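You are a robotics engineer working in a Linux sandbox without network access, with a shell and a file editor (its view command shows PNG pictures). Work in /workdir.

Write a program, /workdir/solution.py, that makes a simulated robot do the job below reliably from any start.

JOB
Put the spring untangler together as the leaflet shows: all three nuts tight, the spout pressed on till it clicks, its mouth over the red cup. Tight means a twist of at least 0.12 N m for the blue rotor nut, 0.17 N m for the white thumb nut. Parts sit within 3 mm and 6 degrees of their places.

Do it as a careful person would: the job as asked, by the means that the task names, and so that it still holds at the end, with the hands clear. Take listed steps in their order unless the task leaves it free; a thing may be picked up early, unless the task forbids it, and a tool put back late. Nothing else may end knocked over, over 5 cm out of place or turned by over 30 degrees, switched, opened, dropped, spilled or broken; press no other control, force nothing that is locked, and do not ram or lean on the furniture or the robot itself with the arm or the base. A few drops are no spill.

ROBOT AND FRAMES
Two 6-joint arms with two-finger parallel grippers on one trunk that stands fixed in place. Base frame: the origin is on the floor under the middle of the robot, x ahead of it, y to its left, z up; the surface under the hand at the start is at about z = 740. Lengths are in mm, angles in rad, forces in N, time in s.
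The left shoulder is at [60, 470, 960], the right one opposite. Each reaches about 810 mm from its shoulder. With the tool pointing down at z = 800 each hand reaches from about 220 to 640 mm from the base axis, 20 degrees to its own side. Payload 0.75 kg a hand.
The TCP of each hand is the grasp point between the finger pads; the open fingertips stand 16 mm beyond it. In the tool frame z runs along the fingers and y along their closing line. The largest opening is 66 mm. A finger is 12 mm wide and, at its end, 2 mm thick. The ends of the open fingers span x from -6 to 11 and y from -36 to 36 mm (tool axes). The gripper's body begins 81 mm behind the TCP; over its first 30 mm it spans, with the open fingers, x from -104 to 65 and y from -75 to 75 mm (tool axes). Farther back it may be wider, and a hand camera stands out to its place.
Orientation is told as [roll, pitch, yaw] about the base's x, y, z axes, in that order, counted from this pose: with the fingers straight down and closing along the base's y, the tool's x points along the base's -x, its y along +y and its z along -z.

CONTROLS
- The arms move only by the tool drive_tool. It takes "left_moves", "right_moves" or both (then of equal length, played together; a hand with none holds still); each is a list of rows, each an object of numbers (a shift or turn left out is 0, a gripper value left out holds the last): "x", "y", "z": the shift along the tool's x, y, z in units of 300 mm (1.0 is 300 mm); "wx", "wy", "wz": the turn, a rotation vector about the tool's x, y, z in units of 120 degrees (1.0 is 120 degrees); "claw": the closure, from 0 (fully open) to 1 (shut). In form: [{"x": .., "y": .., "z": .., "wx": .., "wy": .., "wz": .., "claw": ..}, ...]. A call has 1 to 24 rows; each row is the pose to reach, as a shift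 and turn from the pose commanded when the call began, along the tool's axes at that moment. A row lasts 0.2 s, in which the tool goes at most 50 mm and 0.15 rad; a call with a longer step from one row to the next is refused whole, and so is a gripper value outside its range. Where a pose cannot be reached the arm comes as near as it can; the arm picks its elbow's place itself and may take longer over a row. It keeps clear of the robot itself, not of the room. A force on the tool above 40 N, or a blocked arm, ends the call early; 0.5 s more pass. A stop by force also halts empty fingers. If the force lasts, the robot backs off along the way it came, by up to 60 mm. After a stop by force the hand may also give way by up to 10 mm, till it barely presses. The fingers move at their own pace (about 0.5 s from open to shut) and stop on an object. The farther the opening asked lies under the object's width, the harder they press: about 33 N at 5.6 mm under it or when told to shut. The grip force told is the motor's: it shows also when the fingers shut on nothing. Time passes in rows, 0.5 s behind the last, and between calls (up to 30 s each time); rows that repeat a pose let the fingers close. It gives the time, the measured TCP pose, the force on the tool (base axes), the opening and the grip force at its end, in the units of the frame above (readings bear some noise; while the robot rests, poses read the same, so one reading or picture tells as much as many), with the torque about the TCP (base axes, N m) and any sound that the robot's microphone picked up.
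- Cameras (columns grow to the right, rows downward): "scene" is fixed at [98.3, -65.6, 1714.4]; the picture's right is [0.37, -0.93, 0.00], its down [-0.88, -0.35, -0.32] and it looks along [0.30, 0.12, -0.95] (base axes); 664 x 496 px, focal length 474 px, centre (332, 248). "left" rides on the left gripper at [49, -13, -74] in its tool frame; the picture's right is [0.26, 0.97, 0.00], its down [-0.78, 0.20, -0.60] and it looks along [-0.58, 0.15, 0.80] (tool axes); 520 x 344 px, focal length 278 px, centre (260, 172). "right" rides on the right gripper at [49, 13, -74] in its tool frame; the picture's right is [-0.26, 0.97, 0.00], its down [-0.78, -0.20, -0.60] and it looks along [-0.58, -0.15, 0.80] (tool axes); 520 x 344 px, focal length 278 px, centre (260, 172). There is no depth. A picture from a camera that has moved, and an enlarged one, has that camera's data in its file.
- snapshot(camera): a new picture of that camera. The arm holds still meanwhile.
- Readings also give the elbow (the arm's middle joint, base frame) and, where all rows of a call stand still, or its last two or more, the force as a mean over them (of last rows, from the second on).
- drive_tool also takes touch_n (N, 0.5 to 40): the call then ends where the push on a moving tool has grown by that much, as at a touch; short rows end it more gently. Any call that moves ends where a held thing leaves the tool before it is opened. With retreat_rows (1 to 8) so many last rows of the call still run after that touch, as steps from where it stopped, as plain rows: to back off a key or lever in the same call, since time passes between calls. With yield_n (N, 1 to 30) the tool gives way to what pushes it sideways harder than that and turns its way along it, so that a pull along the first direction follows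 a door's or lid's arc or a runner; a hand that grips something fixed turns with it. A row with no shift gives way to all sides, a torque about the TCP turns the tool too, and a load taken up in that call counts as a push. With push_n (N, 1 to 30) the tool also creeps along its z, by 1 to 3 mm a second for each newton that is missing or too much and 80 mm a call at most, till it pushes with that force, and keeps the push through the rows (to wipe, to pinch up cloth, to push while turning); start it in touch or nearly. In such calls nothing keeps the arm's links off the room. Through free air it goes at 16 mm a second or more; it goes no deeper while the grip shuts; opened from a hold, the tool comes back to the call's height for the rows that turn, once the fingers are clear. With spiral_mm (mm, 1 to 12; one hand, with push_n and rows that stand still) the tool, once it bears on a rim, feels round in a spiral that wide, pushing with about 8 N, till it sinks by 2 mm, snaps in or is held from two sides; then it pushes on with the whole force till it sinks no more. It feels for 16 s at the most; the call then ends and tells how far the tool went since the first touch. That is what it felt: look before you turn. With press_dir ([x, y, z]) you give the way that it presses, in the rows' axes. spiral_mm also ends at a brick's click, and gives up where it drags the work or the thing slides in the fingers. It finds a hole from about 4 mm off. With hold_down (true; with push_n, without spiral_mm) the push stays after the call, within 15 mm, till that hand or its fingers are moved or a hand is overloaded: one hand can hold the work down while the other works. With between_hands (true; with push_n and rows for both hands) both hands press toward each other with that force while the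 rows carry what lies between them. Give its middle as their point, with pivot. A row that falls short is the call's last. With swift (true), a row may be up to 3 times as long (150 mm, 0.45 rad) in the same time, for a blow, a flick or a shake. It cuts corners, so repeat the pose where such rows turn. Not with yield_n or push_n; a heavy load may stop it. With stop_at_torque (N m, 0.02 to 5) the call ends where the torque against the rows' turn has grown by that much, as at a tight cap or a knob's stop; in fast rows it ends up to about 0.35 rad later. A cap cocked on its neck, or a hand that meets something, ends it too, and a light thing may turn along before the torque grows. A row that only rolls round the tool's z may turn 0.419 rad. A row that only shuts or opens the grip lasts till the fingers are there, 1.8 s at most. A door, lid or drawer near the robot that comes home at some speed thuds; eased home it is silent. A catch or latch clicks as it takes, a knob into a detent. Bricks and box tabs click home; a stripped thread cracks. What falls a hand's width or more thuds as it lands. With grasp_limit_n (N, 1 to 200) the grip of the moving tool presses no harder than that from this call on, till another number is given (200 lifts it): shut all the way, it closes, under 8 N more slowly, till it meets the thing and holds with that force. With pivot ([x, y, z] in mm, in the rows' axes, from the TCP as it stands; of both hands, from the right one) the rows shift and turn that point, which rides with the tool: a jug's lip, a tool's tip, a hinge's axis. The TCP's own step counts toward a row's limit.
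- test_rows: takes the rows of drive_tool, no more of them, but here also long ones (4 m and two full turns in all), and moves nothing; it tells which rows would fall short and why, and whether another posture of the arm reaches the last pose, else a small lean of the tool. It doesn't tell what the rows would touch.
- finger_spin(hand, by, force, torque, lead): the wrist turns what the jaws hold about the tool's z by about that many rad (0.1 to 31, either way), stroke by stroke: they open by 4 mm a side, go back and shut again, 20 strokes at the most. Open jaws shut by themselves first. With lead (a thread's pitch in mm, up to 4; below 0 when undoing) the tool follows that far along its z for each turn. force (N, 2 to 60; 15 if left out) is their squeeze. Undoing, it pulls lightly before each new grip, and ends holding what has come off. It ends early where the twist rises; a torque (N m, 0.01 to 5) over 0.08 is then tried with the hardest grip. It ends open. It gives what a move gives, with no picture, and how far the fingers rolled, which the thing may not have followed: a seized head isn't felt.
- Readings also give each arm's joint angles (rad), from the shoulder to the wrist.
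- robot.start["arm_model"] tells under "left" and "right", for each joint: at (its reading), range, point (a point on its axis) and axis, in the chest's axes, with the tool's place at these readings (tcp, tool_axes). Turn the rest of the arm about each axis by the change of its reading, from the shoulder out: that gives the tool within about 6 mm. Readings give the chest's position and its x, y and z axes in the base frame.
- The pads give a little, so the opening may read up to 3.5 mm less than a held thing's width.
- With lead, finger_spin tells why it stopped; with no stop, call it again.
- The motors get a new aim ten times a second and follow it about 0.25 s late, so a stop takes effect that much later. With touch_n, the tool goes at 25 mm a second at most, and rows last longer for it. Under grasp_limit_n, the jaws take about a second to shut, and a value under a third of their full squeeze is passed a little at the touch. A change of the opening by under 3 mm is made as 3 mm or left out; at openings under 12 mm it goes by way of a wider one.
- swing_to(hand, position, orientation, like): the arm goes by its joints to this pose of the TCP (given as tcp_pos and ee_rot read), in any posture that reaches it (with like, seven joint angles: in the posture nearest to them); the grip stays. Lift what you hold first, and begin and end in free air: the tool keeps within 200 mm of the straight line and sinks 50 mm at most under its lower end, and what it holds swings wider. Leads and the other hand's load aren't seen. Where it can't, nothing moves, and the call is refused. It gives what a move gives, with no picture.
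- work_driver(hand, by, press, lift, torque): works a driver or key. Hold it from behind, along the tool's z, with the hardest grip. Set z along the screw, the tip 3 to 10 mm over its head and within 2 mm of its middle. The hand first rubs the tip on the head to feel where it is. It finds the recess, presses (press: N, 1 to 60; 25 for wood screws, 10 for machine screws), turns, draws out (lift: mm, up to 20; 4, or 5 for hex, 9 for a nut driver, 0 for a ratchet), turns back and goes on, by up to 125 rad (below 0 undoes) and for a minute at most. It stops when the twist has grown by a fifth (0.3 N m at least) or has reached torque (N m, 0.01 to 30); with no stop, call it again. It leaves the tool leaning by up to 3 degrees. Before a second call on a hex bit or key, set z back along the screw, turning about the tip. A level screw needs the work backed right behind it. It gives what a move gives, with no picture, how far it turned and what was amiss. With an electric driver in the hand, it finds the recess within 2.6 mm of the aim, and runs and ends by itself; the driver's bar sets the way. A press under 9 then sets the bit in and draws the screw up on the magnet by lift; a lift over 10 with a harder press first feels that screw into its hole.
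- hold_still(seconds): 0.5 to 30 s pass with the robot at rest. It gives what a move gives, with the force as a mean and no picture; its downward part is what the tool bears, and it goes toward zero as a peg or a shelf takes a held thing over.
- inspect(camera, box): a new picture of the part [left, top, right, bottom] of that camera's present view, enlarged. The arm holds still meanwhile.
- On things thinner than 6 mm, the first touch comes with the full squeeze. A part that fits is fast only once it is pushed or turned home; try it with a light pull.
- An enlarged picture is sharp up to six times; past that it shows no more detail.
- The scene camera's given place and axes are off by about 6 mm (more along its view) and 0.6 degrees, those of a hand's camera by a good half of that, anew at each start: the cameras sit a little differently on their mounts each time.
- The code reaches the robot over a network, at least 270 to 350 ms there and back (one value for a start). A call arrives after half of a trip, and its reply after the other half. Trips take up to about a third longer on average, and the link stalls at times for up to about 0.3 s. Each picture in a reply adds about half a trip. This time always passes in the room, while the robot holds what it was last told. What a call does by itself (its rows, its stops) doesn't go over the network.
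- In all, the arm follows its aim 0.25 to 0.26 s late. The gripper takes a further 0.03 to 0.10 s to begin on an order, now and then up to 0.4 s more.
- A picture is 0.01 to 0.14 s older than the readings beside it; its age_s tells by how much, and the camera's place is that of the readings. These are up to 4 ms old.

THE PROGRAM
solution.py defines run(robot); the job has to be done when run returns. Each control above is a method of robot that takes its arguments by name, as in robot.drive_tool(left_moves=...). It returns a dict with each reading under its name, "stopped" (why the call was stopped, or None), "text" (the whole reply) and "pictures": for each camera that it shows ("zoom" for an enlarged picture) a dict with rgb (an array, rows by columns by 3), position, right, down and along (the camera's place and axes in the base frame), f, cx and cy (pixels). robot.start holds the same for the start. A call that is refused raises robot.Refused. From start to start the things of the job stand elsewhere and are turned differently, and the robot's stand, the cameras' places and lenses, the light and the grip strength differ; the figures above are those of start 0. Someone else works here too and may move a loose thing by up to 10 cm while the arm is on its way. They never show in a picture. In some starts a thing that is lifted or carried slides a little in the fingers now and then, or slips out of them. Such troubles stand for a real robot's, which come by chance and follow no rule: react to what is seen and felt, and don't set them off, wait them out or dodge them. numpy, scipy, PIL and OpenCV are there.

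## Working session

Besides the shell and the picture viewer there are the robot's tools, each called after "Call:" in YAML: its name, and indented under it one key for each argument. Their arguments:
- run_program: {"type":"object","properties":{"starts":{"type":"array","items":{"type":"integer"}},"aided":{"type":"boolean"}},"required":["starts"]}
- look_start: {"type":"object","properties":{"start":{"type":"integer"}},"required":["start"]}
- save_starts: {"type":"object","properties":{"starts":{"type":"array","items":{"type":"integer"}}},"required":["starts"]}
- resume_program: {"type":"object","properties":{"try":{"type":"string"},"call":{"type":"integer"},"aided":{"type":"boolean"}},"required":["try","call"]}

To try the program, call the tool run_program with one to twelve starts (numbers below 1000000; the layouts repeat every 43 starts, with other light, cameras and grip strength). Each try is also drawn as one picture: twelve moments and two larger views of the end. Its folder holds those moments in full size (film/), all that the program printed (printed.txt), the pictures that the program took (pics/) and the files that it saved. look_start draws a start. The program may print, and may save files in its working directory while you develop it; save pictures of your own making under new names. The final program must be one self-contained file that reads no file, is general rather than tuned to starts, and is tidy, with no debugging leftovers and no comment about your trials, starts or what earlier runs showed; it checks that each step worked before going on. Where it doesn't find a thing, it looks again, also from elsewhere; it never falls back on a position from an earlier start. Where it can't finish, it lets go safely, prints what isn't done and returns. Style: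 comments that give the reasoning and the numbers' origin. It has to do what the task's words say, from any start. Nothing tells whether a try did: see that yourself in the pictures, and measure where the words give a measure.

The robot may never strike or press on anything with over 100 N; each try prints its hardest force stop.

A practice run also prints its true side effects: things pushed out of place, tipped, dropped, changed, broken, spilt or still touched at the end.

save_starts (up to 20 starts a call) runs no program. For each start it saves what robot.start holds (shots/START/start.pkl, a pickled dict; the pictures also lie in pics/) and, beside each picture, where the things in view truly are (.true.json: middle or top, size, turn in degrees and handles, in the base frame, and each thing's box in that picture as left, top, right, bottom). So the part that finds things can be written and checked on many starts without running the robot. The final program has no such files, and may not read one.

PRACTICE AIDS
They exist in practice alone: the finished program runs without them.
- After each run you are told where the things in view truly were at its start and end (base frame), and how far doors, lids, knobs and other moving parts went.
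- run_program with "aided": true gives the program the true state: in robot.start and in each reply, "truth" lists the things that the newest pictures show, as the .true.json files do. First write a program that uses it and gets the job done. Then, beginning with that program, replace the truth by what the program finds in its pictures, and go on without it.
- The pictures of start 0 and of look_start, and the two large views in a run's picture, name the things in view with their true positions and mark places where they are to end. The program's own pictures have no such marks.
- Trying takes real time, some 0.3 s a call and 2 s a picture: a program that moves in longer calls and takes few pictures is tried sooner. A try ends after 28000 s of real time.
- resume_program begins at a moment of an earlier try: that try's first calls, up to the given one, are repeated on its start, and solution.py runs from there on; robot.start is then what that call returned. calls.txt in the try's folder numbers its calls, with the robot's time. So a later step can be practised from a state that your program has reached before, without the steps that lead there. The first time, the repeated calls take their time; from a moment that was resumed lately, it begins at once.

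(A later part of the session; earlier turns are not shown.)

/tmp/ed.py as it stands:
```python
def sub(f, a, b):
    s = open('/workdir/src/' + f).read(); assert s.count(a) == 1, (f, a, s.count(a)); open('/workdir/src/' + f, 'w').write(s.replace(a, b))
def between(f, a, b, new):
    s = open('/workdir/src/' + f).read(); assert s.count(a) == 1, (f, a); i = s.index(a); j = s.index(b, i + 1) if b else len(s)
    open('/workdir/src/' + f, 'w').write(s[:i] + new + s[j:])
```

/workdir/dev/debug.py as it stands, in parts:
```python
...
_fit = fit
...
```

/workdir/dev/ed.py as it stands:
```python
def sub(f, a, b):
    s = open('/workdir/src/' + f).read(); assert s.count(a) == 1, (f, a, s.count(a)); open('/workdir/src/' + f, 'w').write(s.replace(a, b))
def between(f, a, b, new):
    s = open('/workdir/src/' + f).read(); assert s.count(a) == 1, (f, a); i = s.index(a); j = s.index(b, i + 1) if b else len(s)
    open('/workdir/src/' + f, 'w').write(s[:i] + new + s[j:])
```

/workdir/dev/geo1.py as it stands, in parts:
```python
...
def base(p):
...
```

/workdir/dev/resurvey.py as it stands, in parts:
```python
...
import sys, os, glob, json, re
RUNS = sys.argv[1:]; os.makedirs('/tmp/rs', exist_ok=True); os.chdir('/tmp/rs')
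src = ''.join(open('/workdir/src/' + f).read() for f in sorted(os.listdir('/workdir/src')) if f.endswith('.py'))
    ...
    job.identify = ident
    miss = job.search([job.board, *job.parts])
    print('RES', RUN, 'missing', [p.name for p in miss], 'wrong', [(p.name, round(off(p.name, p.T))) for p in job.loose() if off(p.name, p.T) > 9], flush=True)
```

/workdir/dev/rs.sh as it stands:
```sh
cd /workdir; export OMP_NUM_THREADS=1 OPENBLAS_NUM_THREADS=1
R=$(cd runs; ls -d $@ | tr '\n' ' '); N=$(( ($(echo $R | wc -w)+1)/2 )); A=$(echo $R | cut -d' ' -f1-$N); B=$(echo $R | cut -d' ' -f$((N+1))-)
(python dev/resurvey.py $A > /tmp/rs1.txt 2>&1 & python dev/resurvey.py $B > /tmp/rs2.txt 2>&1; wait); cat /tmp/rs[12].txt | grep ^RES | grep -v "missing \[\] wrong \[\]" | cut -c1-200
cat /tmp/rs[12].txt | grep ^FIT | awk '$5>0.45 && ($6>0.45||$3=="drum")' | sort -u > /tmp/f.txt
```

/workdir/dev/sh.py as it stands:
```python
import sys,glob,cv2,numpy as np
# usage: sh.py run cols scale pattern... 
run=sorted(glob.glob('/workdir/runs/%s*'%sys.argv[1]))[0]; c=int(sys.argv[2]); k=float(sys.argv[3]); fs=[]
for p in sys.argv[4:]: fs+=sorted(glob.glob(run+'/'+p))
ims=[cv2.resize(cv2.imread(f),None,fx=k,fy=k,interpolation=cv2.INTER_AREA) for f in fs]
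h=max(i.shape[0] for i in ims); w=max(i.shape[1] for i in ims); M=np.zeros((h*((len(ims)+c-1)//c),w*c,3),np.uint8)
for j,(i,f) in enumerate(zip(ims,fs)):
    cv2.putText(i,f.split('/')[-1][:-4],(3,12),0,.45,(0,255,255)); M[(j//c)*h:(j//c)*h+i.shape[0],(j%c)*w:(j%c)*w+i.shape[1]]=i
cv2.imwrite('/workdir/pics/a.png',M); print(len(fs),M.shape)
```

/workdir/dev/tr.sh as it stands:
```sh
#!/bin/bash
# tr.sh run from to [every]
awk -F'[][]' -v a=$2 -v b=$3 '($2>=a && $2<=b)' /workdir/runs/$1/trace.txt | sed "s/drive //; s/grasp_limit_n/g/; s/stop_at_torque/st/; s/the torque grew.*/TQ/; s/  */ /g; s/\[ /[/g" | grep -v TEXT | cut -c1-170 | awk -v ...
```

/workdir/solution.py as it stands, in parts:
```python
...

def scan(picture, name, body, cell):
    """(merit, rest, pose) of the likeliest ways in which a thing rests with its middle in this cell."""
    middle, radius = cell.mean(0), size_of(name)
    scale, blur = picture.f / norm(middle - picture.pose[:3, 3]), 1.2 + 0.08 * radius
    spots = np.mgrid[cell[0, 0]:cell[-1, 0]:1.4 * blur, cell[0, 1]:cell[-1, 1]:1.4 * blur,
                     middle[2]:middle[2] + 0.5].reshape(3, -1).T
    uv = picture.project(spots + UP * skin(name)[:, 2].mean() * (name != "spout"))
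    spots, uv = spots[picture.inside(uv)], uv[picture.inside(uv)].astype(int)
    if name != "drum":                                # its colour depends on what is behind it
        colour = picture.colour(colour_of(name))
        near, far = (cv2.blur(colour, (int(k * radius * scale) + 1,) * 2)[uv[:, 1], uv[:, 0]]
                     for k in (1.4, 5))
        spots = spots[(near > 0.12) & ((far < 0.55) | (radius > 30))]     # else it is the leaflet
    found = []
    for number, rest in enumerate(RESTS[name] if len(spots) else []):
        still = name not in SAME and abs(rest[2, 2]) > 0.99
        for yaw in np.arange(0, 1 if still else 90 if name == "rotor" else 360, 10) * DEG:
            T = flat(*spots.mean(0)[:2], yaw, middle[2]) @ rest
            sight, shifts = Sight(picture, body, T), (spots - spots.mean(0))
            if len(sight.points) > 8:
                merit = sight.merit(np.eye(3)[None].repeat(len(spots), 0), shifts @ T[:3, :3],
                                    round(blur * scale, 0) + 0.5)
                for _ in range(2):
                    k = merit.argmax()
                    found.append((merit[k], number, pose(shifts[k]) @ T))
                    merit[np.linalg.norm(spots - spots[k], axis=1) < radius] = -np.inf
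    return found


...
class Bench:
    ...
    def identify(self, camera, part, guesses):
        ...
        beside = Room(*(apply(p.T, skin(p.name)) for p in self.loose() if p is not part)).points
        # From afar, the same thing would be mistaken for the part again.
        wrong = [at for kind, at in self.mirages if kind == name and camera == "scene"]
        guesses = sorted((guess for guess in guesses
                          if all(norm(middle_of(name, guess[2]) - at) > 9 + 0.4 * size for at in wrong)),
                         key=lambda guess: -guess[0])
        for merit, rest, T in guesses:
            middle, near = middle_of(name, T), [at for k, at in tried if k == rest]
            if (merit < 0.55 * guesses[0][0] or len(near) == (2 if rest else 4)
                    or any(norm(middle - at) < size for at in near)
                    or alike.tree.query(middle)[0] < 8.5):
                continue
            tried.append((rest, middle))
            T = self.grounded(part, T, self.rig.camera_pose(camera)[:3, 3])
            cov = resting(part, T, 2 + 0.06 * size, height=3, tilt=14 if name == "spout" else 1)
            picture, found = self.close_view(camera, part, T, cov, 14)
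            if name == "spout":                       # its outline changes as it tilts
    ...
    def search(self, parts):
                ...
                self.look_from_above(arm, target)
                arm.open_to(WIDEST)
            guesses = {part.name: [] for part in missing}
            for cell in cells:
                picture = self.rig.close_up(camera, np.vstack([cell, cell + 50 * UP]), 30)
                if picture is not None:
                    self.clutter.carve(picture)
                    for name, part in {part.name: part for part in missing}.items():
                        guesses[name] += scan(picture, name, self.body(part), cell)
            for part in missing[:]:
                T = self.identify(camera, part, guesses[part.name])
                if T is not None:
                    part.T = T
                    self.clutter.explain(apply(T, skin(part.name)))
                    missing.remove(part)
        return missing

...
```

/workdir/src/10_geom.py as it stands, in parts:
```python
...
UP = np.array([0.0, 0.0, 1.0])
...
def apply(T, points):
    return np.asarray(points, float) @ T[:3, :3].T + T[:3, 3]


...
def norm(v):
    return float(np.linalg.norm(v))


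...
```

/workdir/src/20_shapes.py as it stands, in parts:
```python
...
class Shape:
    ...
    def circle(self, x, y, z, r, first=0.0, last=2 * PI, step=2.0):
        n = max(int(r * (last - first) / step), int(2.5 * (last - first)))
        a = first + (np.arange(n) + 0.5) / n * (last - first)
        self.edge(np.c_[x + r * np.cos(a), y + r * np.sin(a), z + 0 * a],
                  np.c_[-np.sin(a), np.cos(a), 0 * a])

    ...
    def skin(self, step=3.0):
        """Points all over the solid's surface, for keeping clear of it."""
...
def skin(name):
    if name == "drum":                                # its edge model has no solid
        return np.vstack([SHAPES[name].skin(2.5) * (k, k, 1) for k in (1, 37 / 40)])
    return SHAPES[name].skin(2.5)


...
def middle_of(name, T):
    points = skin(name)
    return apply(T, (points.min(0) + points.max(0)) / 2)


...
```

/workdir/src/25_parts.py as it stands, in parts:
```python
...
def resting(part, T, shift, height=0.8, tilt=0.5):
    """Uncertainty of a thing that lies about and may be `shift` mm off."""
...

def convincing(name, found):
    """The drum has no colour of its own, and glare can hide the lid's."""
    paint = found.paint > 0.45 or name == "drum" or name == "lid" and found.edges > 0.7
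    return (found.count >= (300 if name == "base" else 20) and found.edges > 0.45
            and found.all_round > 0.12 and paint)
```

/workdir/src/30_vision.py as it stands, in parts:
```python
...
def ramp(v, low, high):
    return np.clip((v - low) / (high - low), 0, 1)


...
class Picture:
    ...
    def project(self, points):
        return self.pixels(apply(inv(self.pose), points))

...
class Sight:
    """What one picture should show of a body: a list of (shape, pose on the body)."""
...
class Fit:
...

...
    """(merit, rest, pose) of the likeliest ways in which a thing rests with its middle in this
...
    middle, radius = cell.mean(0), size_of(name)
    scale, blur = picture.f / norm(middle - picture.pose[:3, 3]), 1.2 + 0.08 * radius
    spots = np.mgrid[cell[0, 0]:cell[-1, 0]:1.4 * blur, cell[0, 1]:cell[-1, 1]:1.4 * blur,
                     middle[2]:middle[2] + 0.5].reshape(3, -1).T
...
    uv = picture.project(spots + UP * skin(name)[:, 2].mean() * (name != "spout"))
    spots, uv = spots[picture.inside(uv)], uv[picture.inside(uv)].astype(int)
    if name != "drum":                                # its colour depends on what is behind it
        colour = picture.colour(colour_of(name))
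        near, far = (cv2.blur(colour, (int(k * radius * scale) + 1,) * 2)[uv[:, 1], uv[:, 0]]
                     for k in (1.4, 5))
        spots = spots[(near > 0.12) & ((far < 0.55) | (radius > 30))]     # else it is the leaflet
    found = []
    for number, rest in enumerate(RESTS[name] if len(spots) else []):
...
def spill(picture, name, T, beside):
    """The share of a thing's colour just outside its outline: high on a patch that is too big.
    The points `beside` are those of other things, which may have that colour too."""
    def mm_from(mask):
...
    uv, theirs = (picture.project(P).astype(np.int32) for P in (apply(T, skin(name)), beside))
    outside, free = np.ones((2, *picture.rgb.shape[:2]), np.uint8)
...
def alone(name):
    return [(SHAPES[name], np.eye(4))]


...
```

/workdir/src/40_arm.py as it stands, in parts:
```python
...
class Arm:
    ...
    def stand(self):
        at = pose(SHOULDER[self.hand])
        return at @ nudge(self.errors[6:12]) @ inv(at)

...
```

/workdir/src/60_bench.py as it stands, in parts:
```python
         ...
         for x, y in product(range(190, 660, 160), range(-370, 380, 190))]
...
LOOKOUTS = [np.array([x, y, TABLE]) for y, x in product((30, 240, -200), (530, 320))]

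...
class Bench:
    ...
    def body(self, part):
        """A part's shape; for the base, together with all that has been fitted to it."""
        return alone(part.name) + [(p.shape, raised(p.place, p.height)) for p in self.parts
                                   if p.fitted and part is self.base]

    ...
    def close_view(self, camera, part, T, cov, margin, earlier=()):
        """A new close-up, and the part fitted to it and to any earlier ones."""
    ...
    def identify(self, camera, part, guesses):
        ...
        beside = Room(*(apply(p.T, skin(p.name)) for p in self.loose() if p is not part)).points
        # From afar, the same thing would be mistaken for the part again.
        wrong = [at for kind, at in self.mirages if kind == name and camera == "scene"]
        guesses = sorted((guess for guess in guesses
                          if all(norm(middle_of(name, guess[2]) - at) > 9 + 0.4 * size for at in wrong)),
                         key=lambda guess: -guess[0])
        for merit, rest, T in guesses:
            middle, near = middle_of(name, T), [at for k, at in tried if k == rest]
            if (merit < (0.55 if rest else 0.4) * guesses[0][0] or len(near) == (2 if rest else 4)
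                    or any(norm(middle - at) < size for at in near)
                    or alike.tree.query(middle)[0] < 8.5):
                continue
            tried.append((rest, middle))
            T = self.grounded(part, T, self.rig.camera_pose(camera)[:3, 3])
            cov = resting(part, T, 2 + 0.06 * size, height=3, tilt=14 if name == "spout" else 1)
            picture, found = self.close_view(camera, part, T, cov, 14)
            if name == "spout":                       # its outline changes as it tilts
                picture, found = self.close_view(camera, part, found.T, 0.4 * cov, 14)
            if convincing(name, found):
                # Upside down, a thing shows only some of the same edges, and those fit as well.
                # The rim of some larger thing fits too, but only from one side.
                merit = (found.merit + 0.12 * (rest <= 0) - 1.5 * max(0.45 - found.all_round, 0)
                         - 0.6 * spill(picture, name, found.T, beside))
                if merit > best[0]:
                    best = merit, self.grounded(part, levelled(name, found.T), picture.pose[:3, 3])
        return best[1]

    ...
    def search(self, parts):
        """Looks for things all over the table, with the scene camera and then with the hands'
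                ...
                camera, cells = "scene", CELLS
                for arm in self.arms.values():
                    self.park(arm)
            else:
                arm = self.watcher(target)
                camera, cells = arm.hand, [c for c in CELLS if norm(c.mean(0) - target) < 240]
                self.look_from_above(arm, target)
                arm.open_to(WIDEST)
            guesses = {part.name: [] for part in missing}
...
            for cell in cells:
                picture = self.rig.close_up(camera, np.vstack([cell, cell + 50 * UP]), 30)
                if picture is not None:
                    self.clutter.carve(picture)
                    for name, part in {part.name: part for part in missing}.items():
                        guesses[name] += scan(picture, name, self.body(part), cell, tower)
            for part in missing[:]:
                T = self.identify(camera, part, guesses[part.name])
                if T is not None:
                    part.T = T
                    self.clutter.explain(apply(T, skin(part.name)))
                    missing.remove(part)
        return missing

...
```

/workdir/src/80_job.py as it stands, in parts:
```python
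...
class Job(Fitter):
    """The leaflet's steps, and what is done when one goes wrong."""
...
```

```bash
cd /workdir && export OMP_NUM_THREADS=1 OPENBLAS_NUM_THREADS=1 && grep -n "def scan" src/30_vision.py && python - <<'E'
import sys; sys.path.insert(0,'dev')
from ed import *
sub('30_vision.py','''def scan(picture, name, body, cell):
    """(merit, rest, pose) of the likeliest ways in which a thing rests with its middle in this cell."""
''','''def scan(picture, name, body, cell, taken=()):
    """(merit, rest, pose) of the likeliest ways in which a thing rests with its middle in this
    cell, and not where the points `taken` stand."""
''')
sub('30_vision.py','''    uv = picture.project(spots + UP''','''    if len(taken):
        spots = spots[cKDTree(taken[:, :2]).query(spots[:, :2])[0] > 0.4 * radius]
    uv = picture.project(spots + UP''')
sub('60_bench.py','''            guesses = {part.name: [] for part in missing}
''','''            guesses = {part.name: [] for part in missing}
            # The base's round tower would pass for the faint drum.
            tower = () if self.base in missing else apply(self.base.T, TOWER)
''')
sub('60_bench.py','scan(picture, name, self.body(part), cell)\n            for part in missing[:]','scan(picture, name, self.body(part), cell, tower)\n            for part in missing[:]')
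sub('60_bench.py','''LOOKOUTS = ''','''TOWER = skin("base")[skin("base")[:, 2] > 14]         # all of the base but its plate
LOOKOUTS = ''')
sub('60_bench.py','''            if (merit < 0.55 * guesses[0][0] or len(near)''','''            if (merit < (0.55 if rest else 0.4) * guesses[0][0] or len(near)''')
sub('30_vision.py','''    def mm_from(mask):
        return cv2.distanceTransform(mask, cv2.DIST_L2, 3) * norm((T - picture.pose)[:3, 3]) / picture.f
''','''    def mm_from(mask):
        pixels = cv2.distanceTransform(mask, cv2.DIST_L2, 3).clip(0, 1e4)
        return pixels * norm((T - picture.pose)[:3, 3]) / picture.f
''')
E
dev/rs.sh '031_start*' '032_start*'; cat /tmp/rs[12].txt | grep "^RANK" | awk '$3=="drum" && $4!="0"' | cut -c6-120; grep -v "^FIT\|^RANK\|^RES" /tmp/rs[12].txt | head
```

```text
291:def scan(picture, name, body, cell):
RES 031_start13 missing ['white nut', 'cup'] wrong []
RES 031_start15 missing ['drum'] wrong [('spout', 12)]
RES 031_start16 missing ['cup'] wrong []
RES 031_start4 missing ['white nut'] wrong []
RES 031_start5 missing ['blue nut', 'white nut', 'white nut', 'cup'] wrong []
RES 031_start8 missing ['drum', 'white nut'] wrong []
RES 032_start20 missing ['drum', 'cup'] wrong []
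RES 032_start21 missing ['drum', 'white nut'] wrong [('spout', 400)]
RES 032_start23 missing ['funnel'] wrong []
RES 032_start25 missing ['white nut'] wrong []
RES 032_start26 missing ['white nut', 'cup'] wrong []
RES 032_start31 missing ['white nut', 'cup'] wrong [('drum', 391)]
031_start15 drum None 0.00 top [('0.27', 1, [639.0, 206.0])]
032_start20 drum 5 0.33 top [('0.60', 0, [301.0, 16.0])]
032_start29 drum 1 0.50 top [('0.59', 0, [313.0, -1.0])]
032_start31 drum 1 0.39 top [('0.43', 0, [387.0, 72.0])]
```

```bash
cd /workdir && cat /tmp/rs[12].txt | grep "^FIT 032_start21 spout\|^FIT 032_start31 drum\|^FIT 032_start20 drum\|^FIT 032_start21 drum\|^FIT 032_start25 white\|^FIT 031_start4 white" | cut -c5-; dev/tr.sh 032_start21 86 120 | grep "fit spout" | cut -c1-140; python dev/sh.py 032_start21 4 0.6 'fits/010[2-9]_*' 'fits/011[0-3]_*'
```

```text
031_start4 white_nut 1 0.99 1.00 0.50 0.00 18 0
031_start4 white_nut 2 0.86 0.98 0.75 0.00 135 1
031_start4 white_nut 2 0.46 0.97 0.32 0.00 148 179
031_start4 white_nut 266 0.49 0.92 0.41 0.38 135 0
031_start4 white_nut 252 0.46 0.73 0.26 0.11 134 0
031_start4 white_nut 1 0.99 1.00 0.50 0.00 18 0
031_start4 white_nut 266 0.49 0.92 0.41 0.38 135 0
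031_start4 white_nut 252 0.46 0.73 0.26 0.11 134 0
032_start20 drum 2 0.63 0.23 0.16 0.00 159 0
032_start21 spout 9 0.48 1.00 0.39 0.00 186 79
032_start21 spout 9 0.52 1.00 0.45 0.00 187 80
032_start21 spout 406 0.80 1.00 0.22 0.37 35 84
032_start21 spout 406 0.85 1.00 0.36 0.32 39 84
032_start21 drum 76 0.50 0.00 0.05 0.03 308 89
032_start25 white_nut 317 0.74 1.00 0.17 0.53 144 86
032_start25 white_nut 3 0.97 0.96 0.92 0.00 134 0
032_start25 white_nut 1 0.63 0.94 0.44 0.00 148 180
032_start25 white_nut 317 0.74 1.00 0.17 0.53 144 86
032_start31 drum 2 0.72 0.29 0.59 0.00 76 0
032_start31 drum 644 0.49 0.00 0.01 0.00 440 94
032_start31 drum 391 0.99 0.00 0.46 0.00 143 90
[102] fit spout scene f3765 e0.48 p1.00 n186 [-0.97 -0.34 -1.1 ] [-10.38 -1.3 8.03] [338.39 127.12 750.68] 0.5s
[103] fit spout scene f3765 e0.47 p1.00 n186 [0.52 1.2 -0.24] [1.82 -0.85 0.65] [338.67 125.81 744.62] 0.5s
[104] fit spout scene f3804 e0.34 p0.94 n186 [-3.01 6.89 7.08] [29.25 7.25 1.41] [303.49 71.08 744.22] 0.2s
[105] fit spout scene f3804 e0.42 p0.94 n187 [-0.65 -3.12 5.02] [6.17 7.68 7.65] [300.83 72.52 751.64] 0.4s
[106] fit spout scene f3765 e0.44 p0.92 n106 [-2.34 0.77 -5.12] [-1.88 -1.31 -2.98] [480.23 96.74 760.32] 0.2s
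[107] fit spout scene f3765 e0.41 p0.93 n108 [-0.05 1.8 0.58] [7.12 0.06 0.34] [479.7 96.79 758.51] 0.4s
[108] fit spout scene f3804 e0.00 p0.00 n0 [0. 0. 0.] [0. 0. 0.] [537.87 97.98 760.98] 0.0s
[109] fit spout scene f3804 e0.00 p0.00 n0 [0. 0. 0.] [0. 0. 0.] [537.87 97.98 760.98] 0.0s
[110] fit spout scene f3765 e0.37 p0.85 n83 [2.72 1.34 -3.41] [-2.32 -5.09 -3.83] [521.06 165.2 762.2 ] 0.4s
[111] fit spout scene f3765 e0.36 p0.68 n64 [6. 5.71 -0.63] [-2.89 0.57 -11.02] [527.65 164.34 767.2 ] 0.4s
[112] fit spout scene f3769 e0.30 p1.00 n152 [-12.35 -0.21 0.1 ] [-10.01 -5. -3.64] [434.92 67.77 761.31] 0.2s
[113] fit spout scene f3769 e0.27 p1.00 n132 [0.68 -3.34 -0.63] [-3.37 -0.97 4.51] [434.99 68.11 758.01] 0.3s
12 (894, 1592, 3)
```

View /workdir/pics/a.png

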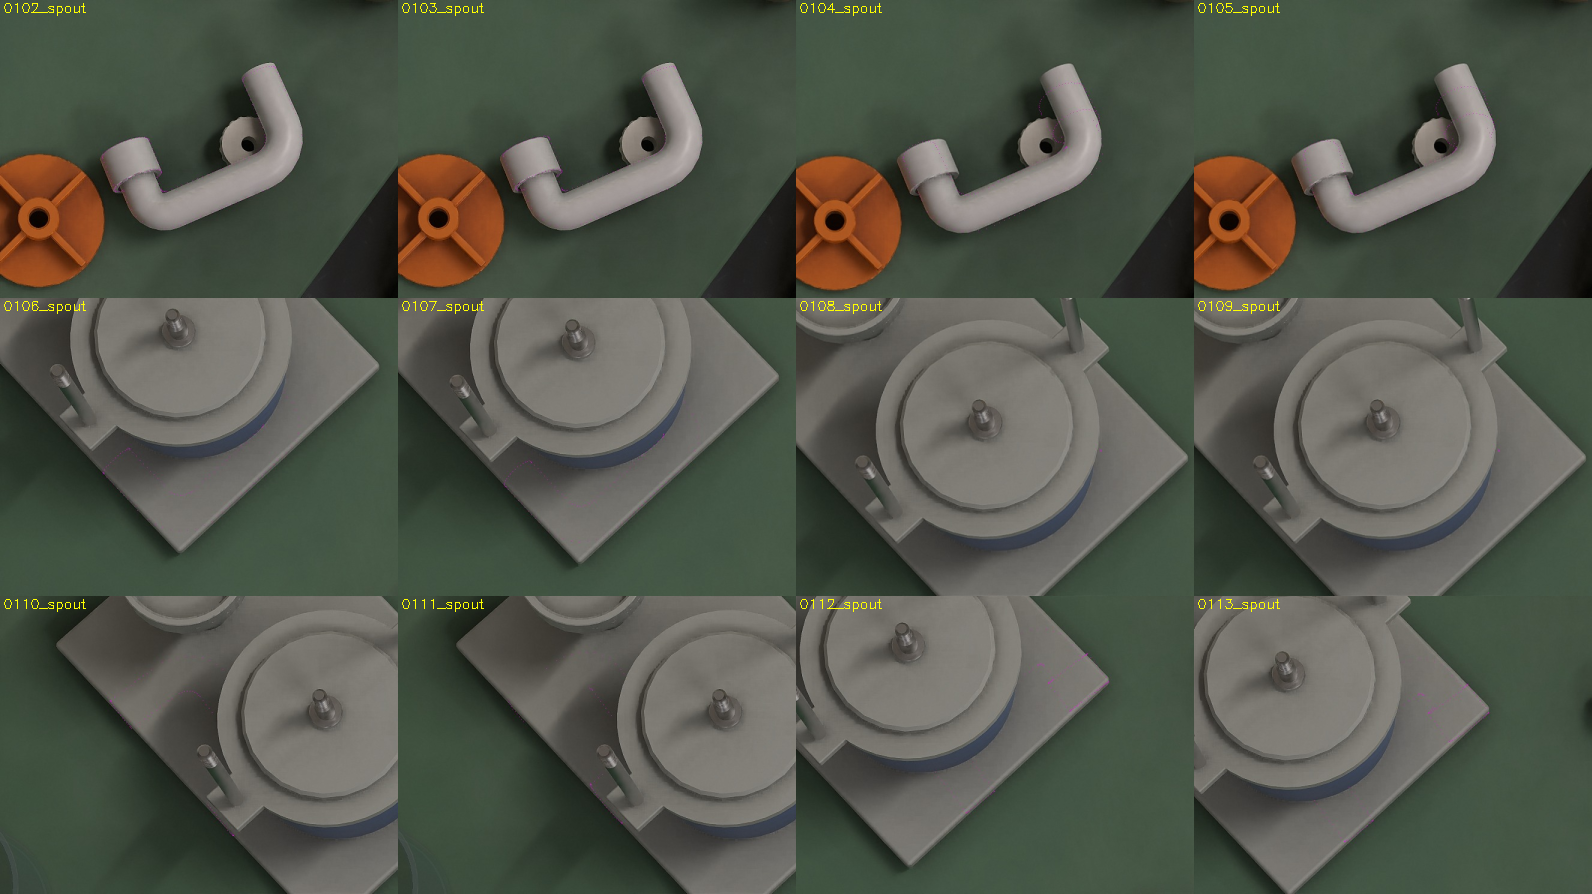

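```bash
cd /workdir && export OMP_NUM_THREADS=1 OPENBLAS_NUM_THREADS=1 && python - <<'E'
import sys; sys.path.insert(0,'dev')
from ed import *
between('25_parts.py','def convincing',None,'''def convincing(name, found):
    """The drum has hardly a colour of its own, and glare can hide the lid's."""
    paint = found.paint > 0.45 or name == "lid" and found.edges > 0.7
    if name == "drum":                                # on its side, any straight edge would fit it
        paint = found.paint > 0.1 or found.T[2, 2] > 0.9
    return (found.count >= (300 if name == "base" else 20) and found.edges > 0.45
            and found.all_round > 0.12 and paint)
''')
sub('60_bench.py','''                # The rim of some larger thing fits too, but only from one side.
                merit = (found.merit + 0.12 * (rest <= 0) - 1.5 * max(0.45 - found.all_round, 0)
                         - 0.6 * spill(picture, name, found.T, beside))
''','''                # So does the rim of some larger thing, on one side; and a glimpse fits anything.
                merit = (found.merit + 0.12 * (rest <= 0) - 1.5 * max(0.45 - found.all_round, 0)
                         - 0.6 * spill(picture, name, found.T, beside)
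                         - 0.3 * ramp(found.count, 70, 20))
''')
E
cat > /tmp/sp.py <<'E'
import sys; sys.argv=['x']
s=open('/workdir/dev/resurvey.py').read().replace('RUNS = sys.argv[1:]','RUNS=["032_start21"]').split('    miss = job.search')[0]
exec(s+'''
    part=job.parts[7]; job.search([part]); T=part.T; ims=[]
    print(next(t for t in truth if 'spout' in t['name']))
    pic,f=Job.close_view(job,'scene',part,T,resting(part,T,1),14)
    for k,(tilt,h,seed) in enumerate([(2,1,0),(14,3,0),(20,5,0),(25,6,0)]):
        f=_fit([pic],alone('spout'),T,resting(part,T,3,height=h,tilt=tilt),rivals=8)
        print(f.edges,f.all_round,f.T[2,:3],middle_of('spout',f.T),apply(f.T,skin('spout'))[:,2].min())
        im=pic.rgb.copy()
        for u in Sight(pic,alone('spout'),f.T).uv.round().astype(int): cv2.circle(im,tuple(map(int,u)),1,(255,0,255),-1)
        ims.append(cv2.resize(im[80:420,140:540],None,fx=1.6,fy=1.6))
    cv2.imwrite('/workdir/pics/a.png',np.vstack([np.hstack(ims[:2]),np.hstack(ims[2:])])[...,::-1])
''')
E
python /tmp/sp.py | grep -v "^FIT\|^RANK"
```

```text
{'name': 'grey outlet spout', 'centre': [306.0, 109.0, 758.0], 'size': [87.0, 22.0, 49.0], 'yaw': -119.0, 'tilt': 78, 'foot_top_z': [737.0, 778.0], 'box': [333, 301, 389, 348]}
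0.5536237238040479 0.4542947907620586 [0.1  0.98 0.19] [308.45 108.61 760.8 ] 743.7075329154528
0.6563879424707033 0.5061329987383624 [0.1  0.98 0.19] [308.45 109.37 767.24] 750.2102408736615
0.7441349253743694 0.5742599131620016 [0.09 0.98 0.18] [308.45 109.88 771.88] 755.2213833029791
0.7641444387272011 0.5910301657259346 [0.09 0.98 0.18] [308.44 110.01 773.03] 756.5494646417577
```

View /workdir/pics/a.png

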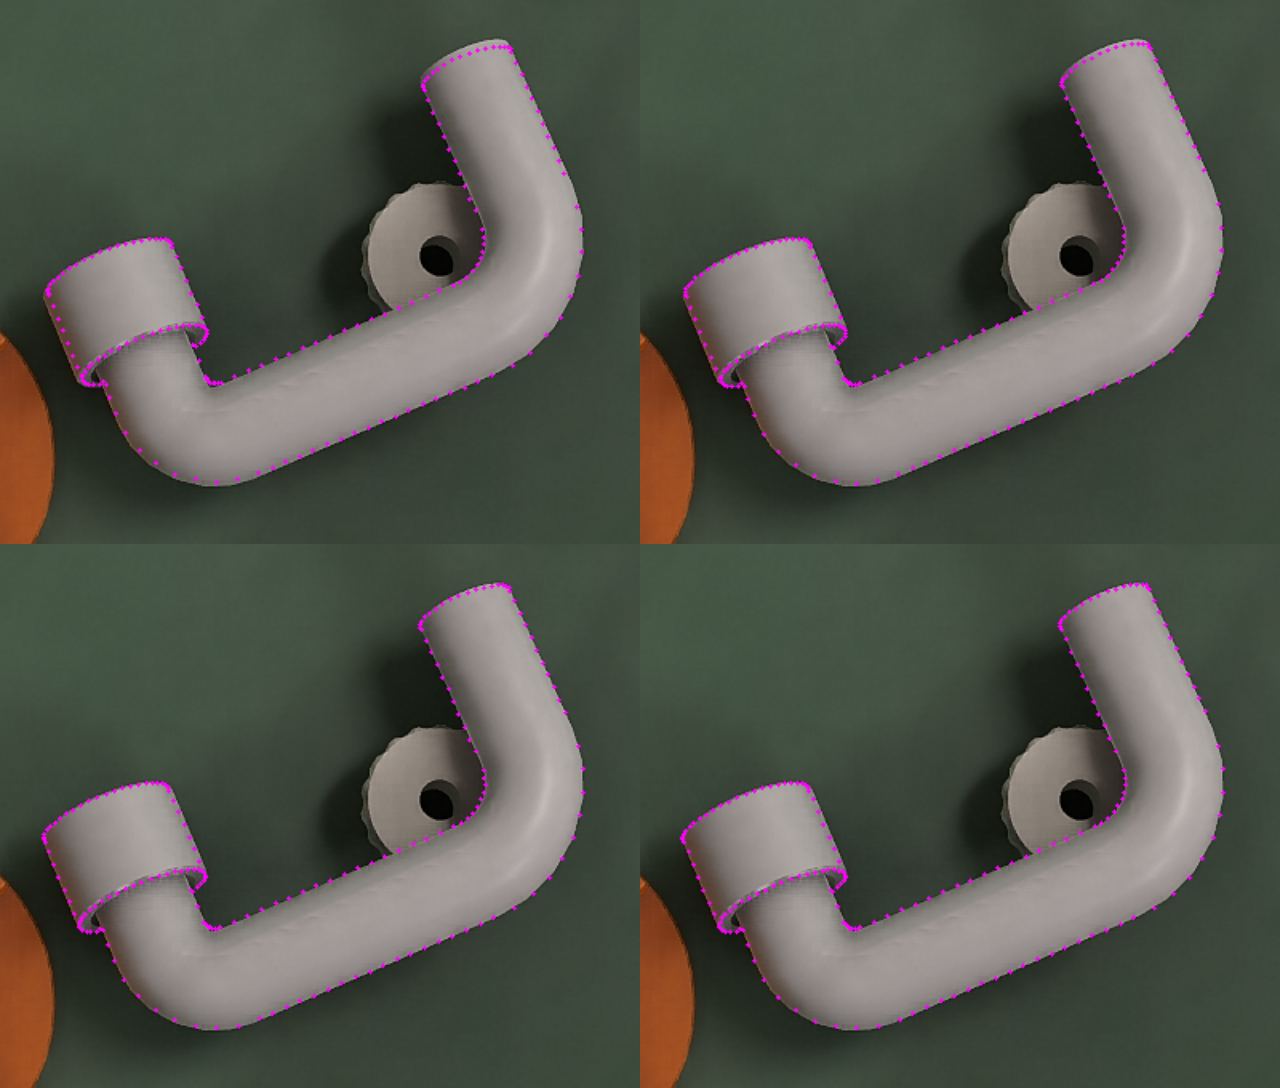

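```bash
cd /workdir && export OMP_NUM_THREADS=1 OPENBLAS_NUM_THREADS=1 && python - <<'E'
import sys; sys.path.insert(0,'dev')
from ed import *
sub('60_bench.py','''            cov = resting(part, T, 2 + 0.06 * size, height=3, tilt=14 if name == "spout" else 1)
''','''            cov = resting(part, T, 2 + 0.06 * size, *((8, 14) if name == "spout" else (3, 1)))
''')
E
cat src/70_fitting.py
```

```text
# ----------------------------------------------------------------------------- fitting the parts

# Farthest from a shoulder, along the table, that the upright tool works over the rods' tips.
UPRIGHT_REACH = 552.0
# The task asks for 0.12 and 0.17 N m; the rest is margin for what the wrist's reading is off.
TWIST = {"blue nut": 0.22, "white nut": 0.27}
# A nut slides down its rod to this height over its seat; there the thread, of 1 mm pitch, takes it.
THREAD, PITCH = 5.8, 1.0
# A nut is spun by its upper half, since the hand sinks a little with the strokes.
SPIN_HEIGHT = 2.5
# How far over its seat a part is brought before it is turned or pressed home.
STAND_OFF = {"blue nut": THREAD, "white nut": THREAD, "spout": 4.0}
# Where a part is tried, round the place that the pictures give for it.
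PECKS = [np.zeros(3)] * 4 + [rz(2.4 * k) @ (0.7 + 0.1 * k, 0, 0) for k in range(8)]
RIM = np.vstack([np.linspace((*a, 0), (*b, 0), 20) for a, b in zip(PLATE, np.roll(PLATE, 1, 0))])


def overreach(B):
    """How far the places that need an upright tool lie beyond the nearer arm's reach."""
    places = apply(B, [(0, ROD_Y, 0), (0, -ROD_Y, 0), (SPIGOT_X, 0, 0), (0, 0, 0)])[:, :2]
    far = np.min([np.linalg.norm(places - at[:2], axis=1) for at in SHOULDER.values()], axis=0)
    return far.max() - UPRIGHT_REACH


def drawn(B, x, shift, swerve=0.0):
    """The base after its point (x, 0) has been drawn by a short shift. It swivels like a trailer:
    its friction centres on the plate's middle and resists turning as if it acted 100 mm from
    there, or about twice as far where the pads' friction on the wide dish adds to it."""
    lever = (x - PLATE[:, 0].mean()) * B[:3, 0]
    yaw = yaw_of(B) + swerve + np.cross(lever, shift)[2] / (lever @ lever + (100 + x) ** 2)
    return flat(*(apply(B, (x, 0, 0)) + shift)[:2], yaw, B[2, 3]) @ pose((-x, 0, 0))


def too_near(distances, passing, final):
    """Whether the plate's rim (a row for each pose) comes nearer than this, and than it is now."""
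    now, *later = distances.min(1)
    return min(later) < min(passing, now - 1) or later[-1] < min(final, now - 1)


class Fitter(Hands):
    """The things that are done to the base."""

    # Drawing the base into reach.

    def plan_drag(self, stuck):
        """The grip and the course that disturb the fewest parts, and none that is `stuck`.

        The arms are ten times softer across their reach than along it, so the base is drawn
        roughly toward the shoulder.
        """
        B, loose = self.base.T, [p for p in self.loose() if p not in stuck]
        fixed = self.clutter.space(self.room([self.base, *loose]).points)
        others = [(p, cKDTree(apply(p.T, skin(p.name))[:, :2])) for p in loose]
        fitted = [apply(B @ A, shape.skin()) for shape, A in self.body(self.base)[1:]]
        grips, plans = self.grips(self.base, B, self.room([self.base], fitted), lift=0), []
        for arm, x in {(grip.arm, grip.hold.contact[0]): 0 for grip in grips}:
            inward = unit((SHOULDER[arm.hand] - apply(B, (x, 0, 0))) * (1, 1, 0))
            for aside, length in product(range(-45, 46, 5), range(20, 300, 10)):
                course, count = [B], length // 35 + 1
                for _ in range(count):
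                    course.append(drawn(course[-1], x, rz(aside * DEG) @ inward * length / count))
                rims, over = np.array([apply(A, RIM) for A in course]), overreach(course[-1])
                if (not -50 < over < max(-10, overreach(B) - 30)
                        or too_near(fixed[self.clutter.cells(rims)], 14, 14)):
                    continue
                blockers = [p for p, tree in others if too_near(tree.query(rims[..., :2])[0], 10, 18)]
                # A course that gets it only part of the way is a last resort.
                cost = (len(blockers) + length / 120 + over / 50 + (aside / 35) ** 2 + (aside / 32) ** 6
                        + abs(yaw_of(inv(B) @ course[-1])) + (over >= -10) * (8 + over / 10))
                plans.append((cost, arm, x, course, blockers))
        itself, best = Room(apply(B, skin("base")), *fitted), (np.inf, None, [], [])
        for cost, arm, x, course, blockers in sorted(plans, key=lambda plan: plan[0]):
            room = self.room([self.base, *blockers]) if cost < best[0] else None
            way = unit(apply(course[-1] - B, (x, 0, 0)))
            for grip in [g for g in grips if g.arm is arm and g.hold.contact[0] == x]:
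                # A pull across the pads is held by their shape, one along them by friction only.
                total = cost + 1.2 * (1 - (way @ (B @ grip.G)[:3, 1]) ** 2)
                if total + 0.3 * grip.cost >= best[0]:
                    continue
                tools = [(pose(apply(A - B, (x, 0, 0))) @ B @ grip.G, A) for A in course[1:]]
                tools.append((backed(tools[-1][0], HOVER), course[-1]))
                worst, cloud = max(strain(arm, T)[0] for T, _ in tools), gripper(grip.hold.opening)
                total += 0.3 * max(worst, grip.cost)
                if total < best[0] and all(
                        room.clearance(T, cloud) > 6 and itself.clearance(B @ inv(A) @ T, cloud) > 3
                        for T, A in tools):
                    best = total, grip, course, blockers
        if best[1] is None:
            raise Trouble("there is no way to draw the base into reach")
        return best[1:]

    def drag(self, grip):
        """The base weighs more than a hand may lift, but it slides with about 12 N. It is drawn
        along its course a little at a time, for as long as it follows and its way is clear."""
        arm, x, course = grip.arm, grip.hold.contact[0], self.course
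        self.reach_for(self.base, grip)
        self.close(arm, self.base, grip.hold)
        space = self.clutter.space(self.room([self.base]).points)
        start, pin, trim = arm.tool(), apply(self.base.T, (x, 0, 0)), np.zeros(3)
        pull = 11 * unit(apply(course[-1] - course[0], (x, 0, 0))) + 3 * UP
        for goal in course[1:]:
            B, target = self.base.T, apply(goal, (x, 0, 0))
            # With each step it swivels by up to 5 degrees more or less than foreseen.
            ahead = [drawn(B, x, t * (target - apply(B, (x, 0, 0))), t * swerve * DEG)
                     for swerve, t in product((-5, 5), (0.5, 1))]
            rims = np.array([apply(A, RIM) for A in (B, *ahead)])
            q = arm.joints(pose((target - pin + trim) * (1, 1, 0)) @ start, arm.q)
            if q is None or goal is not course[1] and too_near(space[self.clutter.cells(rims)], 3, 3):
                break
            lead = arm.pushing(pull, q - arm.q) - arm.q + sag(arm.q)
            stopped = arm.ease_to(q - sag(q) + lead)["stopped"]
            held = pin + (arm.tool() - start)[:3, 3]
            trim = np.clip(trim + 0.7 * (target - held), -12, 12)      # the soft arm gives way
            self.base.T = drawn(B, x, held - apply(B, (x, 0, 0)))
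            seen = not stopped and self.look_at_base(arm, 4.0)
            log("  drawn", (inv(goal) @ self.base.T)[:2, 3], yaw_of(inv(goal) @ self.base.T) / DEG, held - apply(self.base.T, (x, 0, 0)), arm.force, seen)  #DEV
            if not seen or norm((held - apply(self.base.T, (x, 0, 0)))[:2]) > 6:
                break
        arm.relax()
        arm.open_to(grip.hold.opening)
        self.back_off(arm)
        self.find_base(arm)

    def hemmed_in(self):
        """The loose parts that no hand could get at once the untangler stands beside them."""
        return [p for p in self.loose() if norm((p.T - self.site())[:2, 3]) < 230
                and not self.graspable(p, self.later_room(p, self.parts))]

    def draw_base_near(self):
        self.free_hands()
        stuck = []
        for _ in range(14):
            self.course = []
            if overreach(self.base.T) < 0:
                for part in self.hemmed_in():
                    self.free_and_move(part)
                return
            grip, self.course, blockers = self.plan_drag(stuck)
            for part in blockers:
                if not self.free_and_move(part):
                    stuck.append(part)
                    break
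            else:
                for part in self.hemmed_in():
                    self.free_and_move(part)
                log(f"  drawing the base by {(self.site() - self.base.T)[:2, 3].round()} mm with "
                    f"the {grip.arm.hand} hand")
                self.drag(grip)
                stuck = []
        raise Trouble("the base doesn't come into reach")

    # Putting a part on.

    def placings(self, part):
        """The grips with which a part can be put in its place."""
        holds = [hold for hold in usable_holds(part.name) if hold.fits]
        grips = self.grips(part, self.base.T @ part.place, self.room([part]), holds, part.turns,
                           part.hover)
        # The camera looks to one side of its fingers. It should see the part, and the base past it.
        T = raised(self.base.T @ part.place, part.hover)
        for grip in grips:
            lens = copy(self.rig.lenses[grip.arm.hand])
            lens.pose = T @ grip.G @ grip.arm.mount()
            grip.cost += 2 * (middle_of(part.name, inv(grip.G))[1] * MIRROR[grip.arm.hand] > 10)
            grip.cost += 2 * (len(Sight(lens, self.body(self.base), self.base.T,
                                        [(part.shape, T)]).points) < 110)
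        return grips

    def fetch(self, part):
        """Gets the part into a hand that can fit it; returns that arm."""
        for _ in range(7):
            placings, arm = self.placings(part), self.holder(part)
            costs = {(grip.arm, grip.hold): grip.cost for grip in placings}
            if not placings:
                raise Trouble(f"no hand can get to the place of the {part.name}")
            if arm and (arm, part.hold) in costs:
                return arm
            if arm:
                self.hand_over(part, arm, placings)
                continue
            self.uncover(part)
            grips = self.grips(part, part.T, self.room([part]))
            ways = [(grip.cost + costs.get((grip.arm, grip.hold), np.inf), grip) for grip in grips]
            # The spout lies on its side, so it has to change hands to be held from above.
            if part.name == "spout":
                ways += [(grip.cost + self.meeting(grip, placings)[0], grip) for grip in grips[:30]]
            cost, grip = min(ways, key=lambda way: way[0], default=(np.inf, None))
            if cost < np.inf:
                self.pick_up(part, grip)
            elif not (self.shift(part, self.takers(part)) or self.make_room(part)
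                      or self.shift(part, [])):
                self.doubt_place(part)
                raise Trouble(f"no hand can get at the {part.name}")
        raise Trouble(f"the {part.name} doesn't get to a hand that can fit it")

    def put_on(self, part, arm):
        """Brings the held part over its place and lowers it there.

        The hand strays by up to 1.5 mm on its way down, more than the holes allow. So where the
        part comes to rest too high, it is lifted a little and tried again, later also round about.
        """
        T = self.carried(part, self.grip_of(arm), self.base.T @ part.place, self.room(), part.turns,
                         part.hover)
        if T is None:
            self.put_away(arm, self.takers(part))
            raise Trouble(f"the {part.name} lay badly in the fingers")
        part.place, depth = inv(self.base.T) @ T, STAND_OFF.get(part.name, 0.0)

        def tool(height, aside=np.zeros(3)):
            return pose(aside + height * UP) @ self.base.T @ part.place @ inv(arm.holding[1])

        def off():
            return gap(self.base.T @ part.place, arm.tool() @ arm.holding[1])
        self.travel(arm, tool(part.hover))
        if not self.look_at_base(arm, 1.0):
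            self.find_base(arm)
            self.travel(arm, tool(part.hover))
        self.measure_held(arm)
        rest, inside, self.rig.clicked = part.entry, 0, False
        for k, aside in enumerate(PECKS):
            self.slide(arm, tool(rest + 6), speed=6.0)
            if k % 3 == 0:
                self.measure_held(arm)
                self.look_at_base(arm, 1.0)
            arm.home_in(tool(rest + 2.5, aside), arm.holding[1][:3, 3], across=0.5, height=1.5,
                        degrees=1.2, tries=10)
            if arm.dip(off()[2] - max(rest - 3, depth + 1)):
                self.lower(arm, tool(depth))
                self.measure_held(arm)                # it may have given way in the fingers
            straight = norm(off()[:2]) < 3.5 and norm(off()[3:5]) < 6 * DEG
            rest = min(off()[2], part.entry + 2) if straight else part.entry
            log("  peck", k, off() / ([1] * 3 + [DEG] * 3))  #DEV
            # Heights are measured to about 2 mm, so one that keeps coming up gets more leeway.
            if self.rig.clicked or straight and rest < depth + 2.2 + min(inside, 2):
                return
            inside += rest < part.entry - 4
        raise Trouble(f"the {part.name} doesn't go on")

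    def press_home(self, part, arm):
        """Presses straight down, harder and harder, until it clicks."""
        for force in range(8, 50, 4):
            if self.rig.clicked or arm.ease_to(arm.pushing(-force * UP))["stopped"]:
                break
            log("  press", force, arm.force, gap(self.base.T @ part.place, arm.tool() @ arm.holding[1]))  #DEV
        arm.relax()
        if not self.rig.clicked:
            raise Trouble(f"the {part.name} hasn't clicked")
        part.tight = True

    def seat(self, part, arm, shift=1.5, degrees=2.5):
        """How a fitted part sits, as a six-vector from its place; None if it doesn't show."""
        place = self.base.T @ part.place
        cov = spinless(part, spread([shift, shift, 3.0], degrees))
        found = self.close_view(arm.hand, part, raised(place, max(part.height, 0)), cov, 12)[1]
        log("  seat", part.name, found.edges, found.paint, found.count, gap(place, found.T) / ([1] * 3 + [DEG] * 3))  #DEV
        return gap(place, found.T) if found.count >= 20 and found.edges > 0.42 else None

    def confirm(self, part, arm):
        """Sees that a part sits within the task's 3 mm and 6 degrees. One view can mislead, so
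        it takes three against it before the part counts as loose again."""
        seats = []
        for k in range(3):
            if k:
                self.look_from_above(arm, apply(self.base.T, part.place[:3, 3]))
            self.check_base(arm, 1.0)
            seat = self.seat(part, arm)
            if seat is not None:
                if norm(seat[:3] - max(part.height, 0) * UP) < 2.6 and norm(seat[3:]) < 5 * DEG:
                    return
                seats.append(seat)
        if part.tight:                                # pulling at it would only lift the base
            if seats:
                self.doubts.add(f"the {part.name} is fast, but looks off its place")
            return
        part.fitted, part.astray = False, True
        part.T = self.base.T @ part.place @ nudge(np.median(seats, axis=0)) if seats else None
        if seats or not self.search([part]):
            raise Trouble(f"the {part.name} doesn't sit right")
        part.fitted = True
        self.doubts.add(f"the {part.name} was felt to go on, but doesn't show")

    # Nuts.

    def spinning(self, part):
        """The tool's pose for turning a nut on its rod."""
        return raised(self.base.T @ part.place, max(part.height, 0) + SPIN_HEIGHT) @ part.hold.G

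    def take_nut(self, part):
        """Puts the open fingers round a nut that is on its rod; returns the arm."""
        holds = [hold for hold in HOLDS[part.name] if hold.fits]
        grips = self.grips(part, self.base.T @ part.place, self.room([part]), holds)
        if not grips:
            raise Trouble(f"no hand can get to the {part.name}")
        arm, part.hold = grips[0].arm, grips[0].hold.slid(grips[0].G)
        arm.open_to(part.hold.opening, grasp_limit_n=200)
        self.travel(arm, backed(self.spinning(part), HOVER - 12))
        if not self.look_at_base(arm, 2.0):
            self.find_base(arm)
            self.travel(arm, backed(self.spinning(part), HOVER - 12))
        # Counted turns tell its height better than a picture, unless it hasn't followed them.
        seat = self.seat(part, arm, shift=0.5, degrees=0.3)
        if seat is not None and abs(seat[2] - part.height) > 3:
            part.height = float(np.clip(seat[2], 0, THREAD))
        self.slide(arm, backed(self.spinning(part), 18))
        arm.home_in(backed(self.spinning(part), 18), across=2, height=4, degrees=1.5)
        self.slide(arm, self.spinning(part), speed=5.0)
        arm.relax()
        return arm

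    def centre_on(self, part, arm):
        """Sets the wrist's axis on the rod's, as it drifts a little with every stroke."""
        R, before = arm.tool()[:3, :3], arm.aim
        lag = np.clip(arm.q - arm.aim - sag(arm.q), -STICKING, STICKING)
        arm.home_in(pose(self.spinning(part)[:3, 3], turn(np.cross(R[:, 2], -UP)) @ R), (0, 0, 10),
                    across=1.0, height=1.8, degrees=1.5, tries=8)
        if arm.aim is not before:                     # the next stroke will shake the joints loose
            arm.ease_to(arm.q - sag(arm.q) - lag)

    def stroke(self, part, arm):
        """The wrist's angles between which the fingers, opened round a nut, keep clear."""
        points = self.room([part]).tree.data
        room = Room(points[points[:, 2] > arm.tool()[2, 3] - FINGER_TIP + 6])
        angles = np.arange(-2.8, 2.81, 0.1)
        cloud = gripper(part.hold.width + 6)
        clear = np.array([room.clearance(arm.tool(np.r_[arm.q[:5], a]), cloud) for a in angles])
        runs, _ = ndimage.label(clear > min(8.0, clear.max() - 1))
        run = runs[np.argmin(np.where(runs > 0, abs(angles - arm.q[5]), np.inf))]
        # After three quarters of a turn each new grip centres the hand across the last one.
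        return angles[runs == run][:48][[0, -1]][::MIRROR[arm.hand]]

    def tighten(self, part, arm, last):
        """Turns on slowly with the hardest grip. Tells whether the twist has stopped the wrist
        twice running before it got to `last`."""
        way, stops = MIRROR[arm.hand], 0
        arm.open_to(0, grasp_limit_n=200)
        while stops < 2 and way * (last - arm.q[5]) > 0.15:
            arm.roll_to(arm.q[5])                     # the stop counts from the twist at the start
            before = arm.q[5]
            reply = arm.roll_to(before + way * min(way * (last - before), 0.8), step=0.035,
                                stop_at_torque=TWIST[part.name])
            stops = stops + 1 if "torque" in (reply["stopped"] or "") else 0
            log("  tighten", round(abs(arm.q[5] - before), 2), stops, arm.opening)  #DEV
            if reply["stopped"] and not stops:
                raise Trouble(f"the {arm.hand} arm was stopped: {reply['stopped']}")
        return stops == 2

    def screw(self, part, stop_short=0.0):
        """Turns a nut down, stroke by stroke, until it is tight or `stop_short` over its seat."""
        if part.tight or stop_short and part.height < stop_short + 0.1:
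            return
        arm = self.take_nut(part)
        self.centre_on(part, arm)
        first, last = self.stroke(part, arm)
        way, opening, seated = MIRROR[arm.hand], part.hold.width + 6, False
        log("  stroke", arm.hand, first, last)  #DEV
        while not part.tight and (not stop_short or part.height > stop_short + 0.1):
            if part.height < -4:
                raise Trouble(f"the {part.name} turns without getting tight")
            # The closed fingers follow the nut; if they end up off its place, the base has crept.
            crept = norm((arm.tool() - self.spinning(part))[:2, 3]) > 1.2
            self.checked(arm, arm.roll_to(first, opening))
            if crept:
                self.look_at_base(arm, 1.0)
            self.centre_on(part, arm)
            if not stop_short and (seated or part.height < 0.3):
                part.tight = self.tighten(part, arm, last)
            else:
                # A light grip slips at about 0.2 N m, so a late stop does the thread no harm.
                angle = min(abs(last - first), (part.height - stop_short) * 2 * PI / PITCH)
                reply = arm.roll_to(first + way * angle, 0, 0.4 if part.height > 1.3 else 0.2,
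                                    grasp_limit_n=15, stop_at_torque=0.1)
                seated = bool(reply["stopped"]) and part.height < 2.5
            part.height -= PITCH * max(abs(arm.q[5] - first), 0.6) / (2 * PI)
            log("  turned", round(part.height, 2), seated, crept, arm.opening, (arm.tool() - self.spinning(part))[:3, 3])  #DEV
            if abs(arm.opening - part.hold.width) > 3.5:
                raise Trouble(f"the fingers have lost the {part.name}")
        arm.open_to(opening, grasp_limit_n=200)
        self.back_off(arm)
        if part.tight:
            part.height = 0.0
            self.confirm(part, arm)
```

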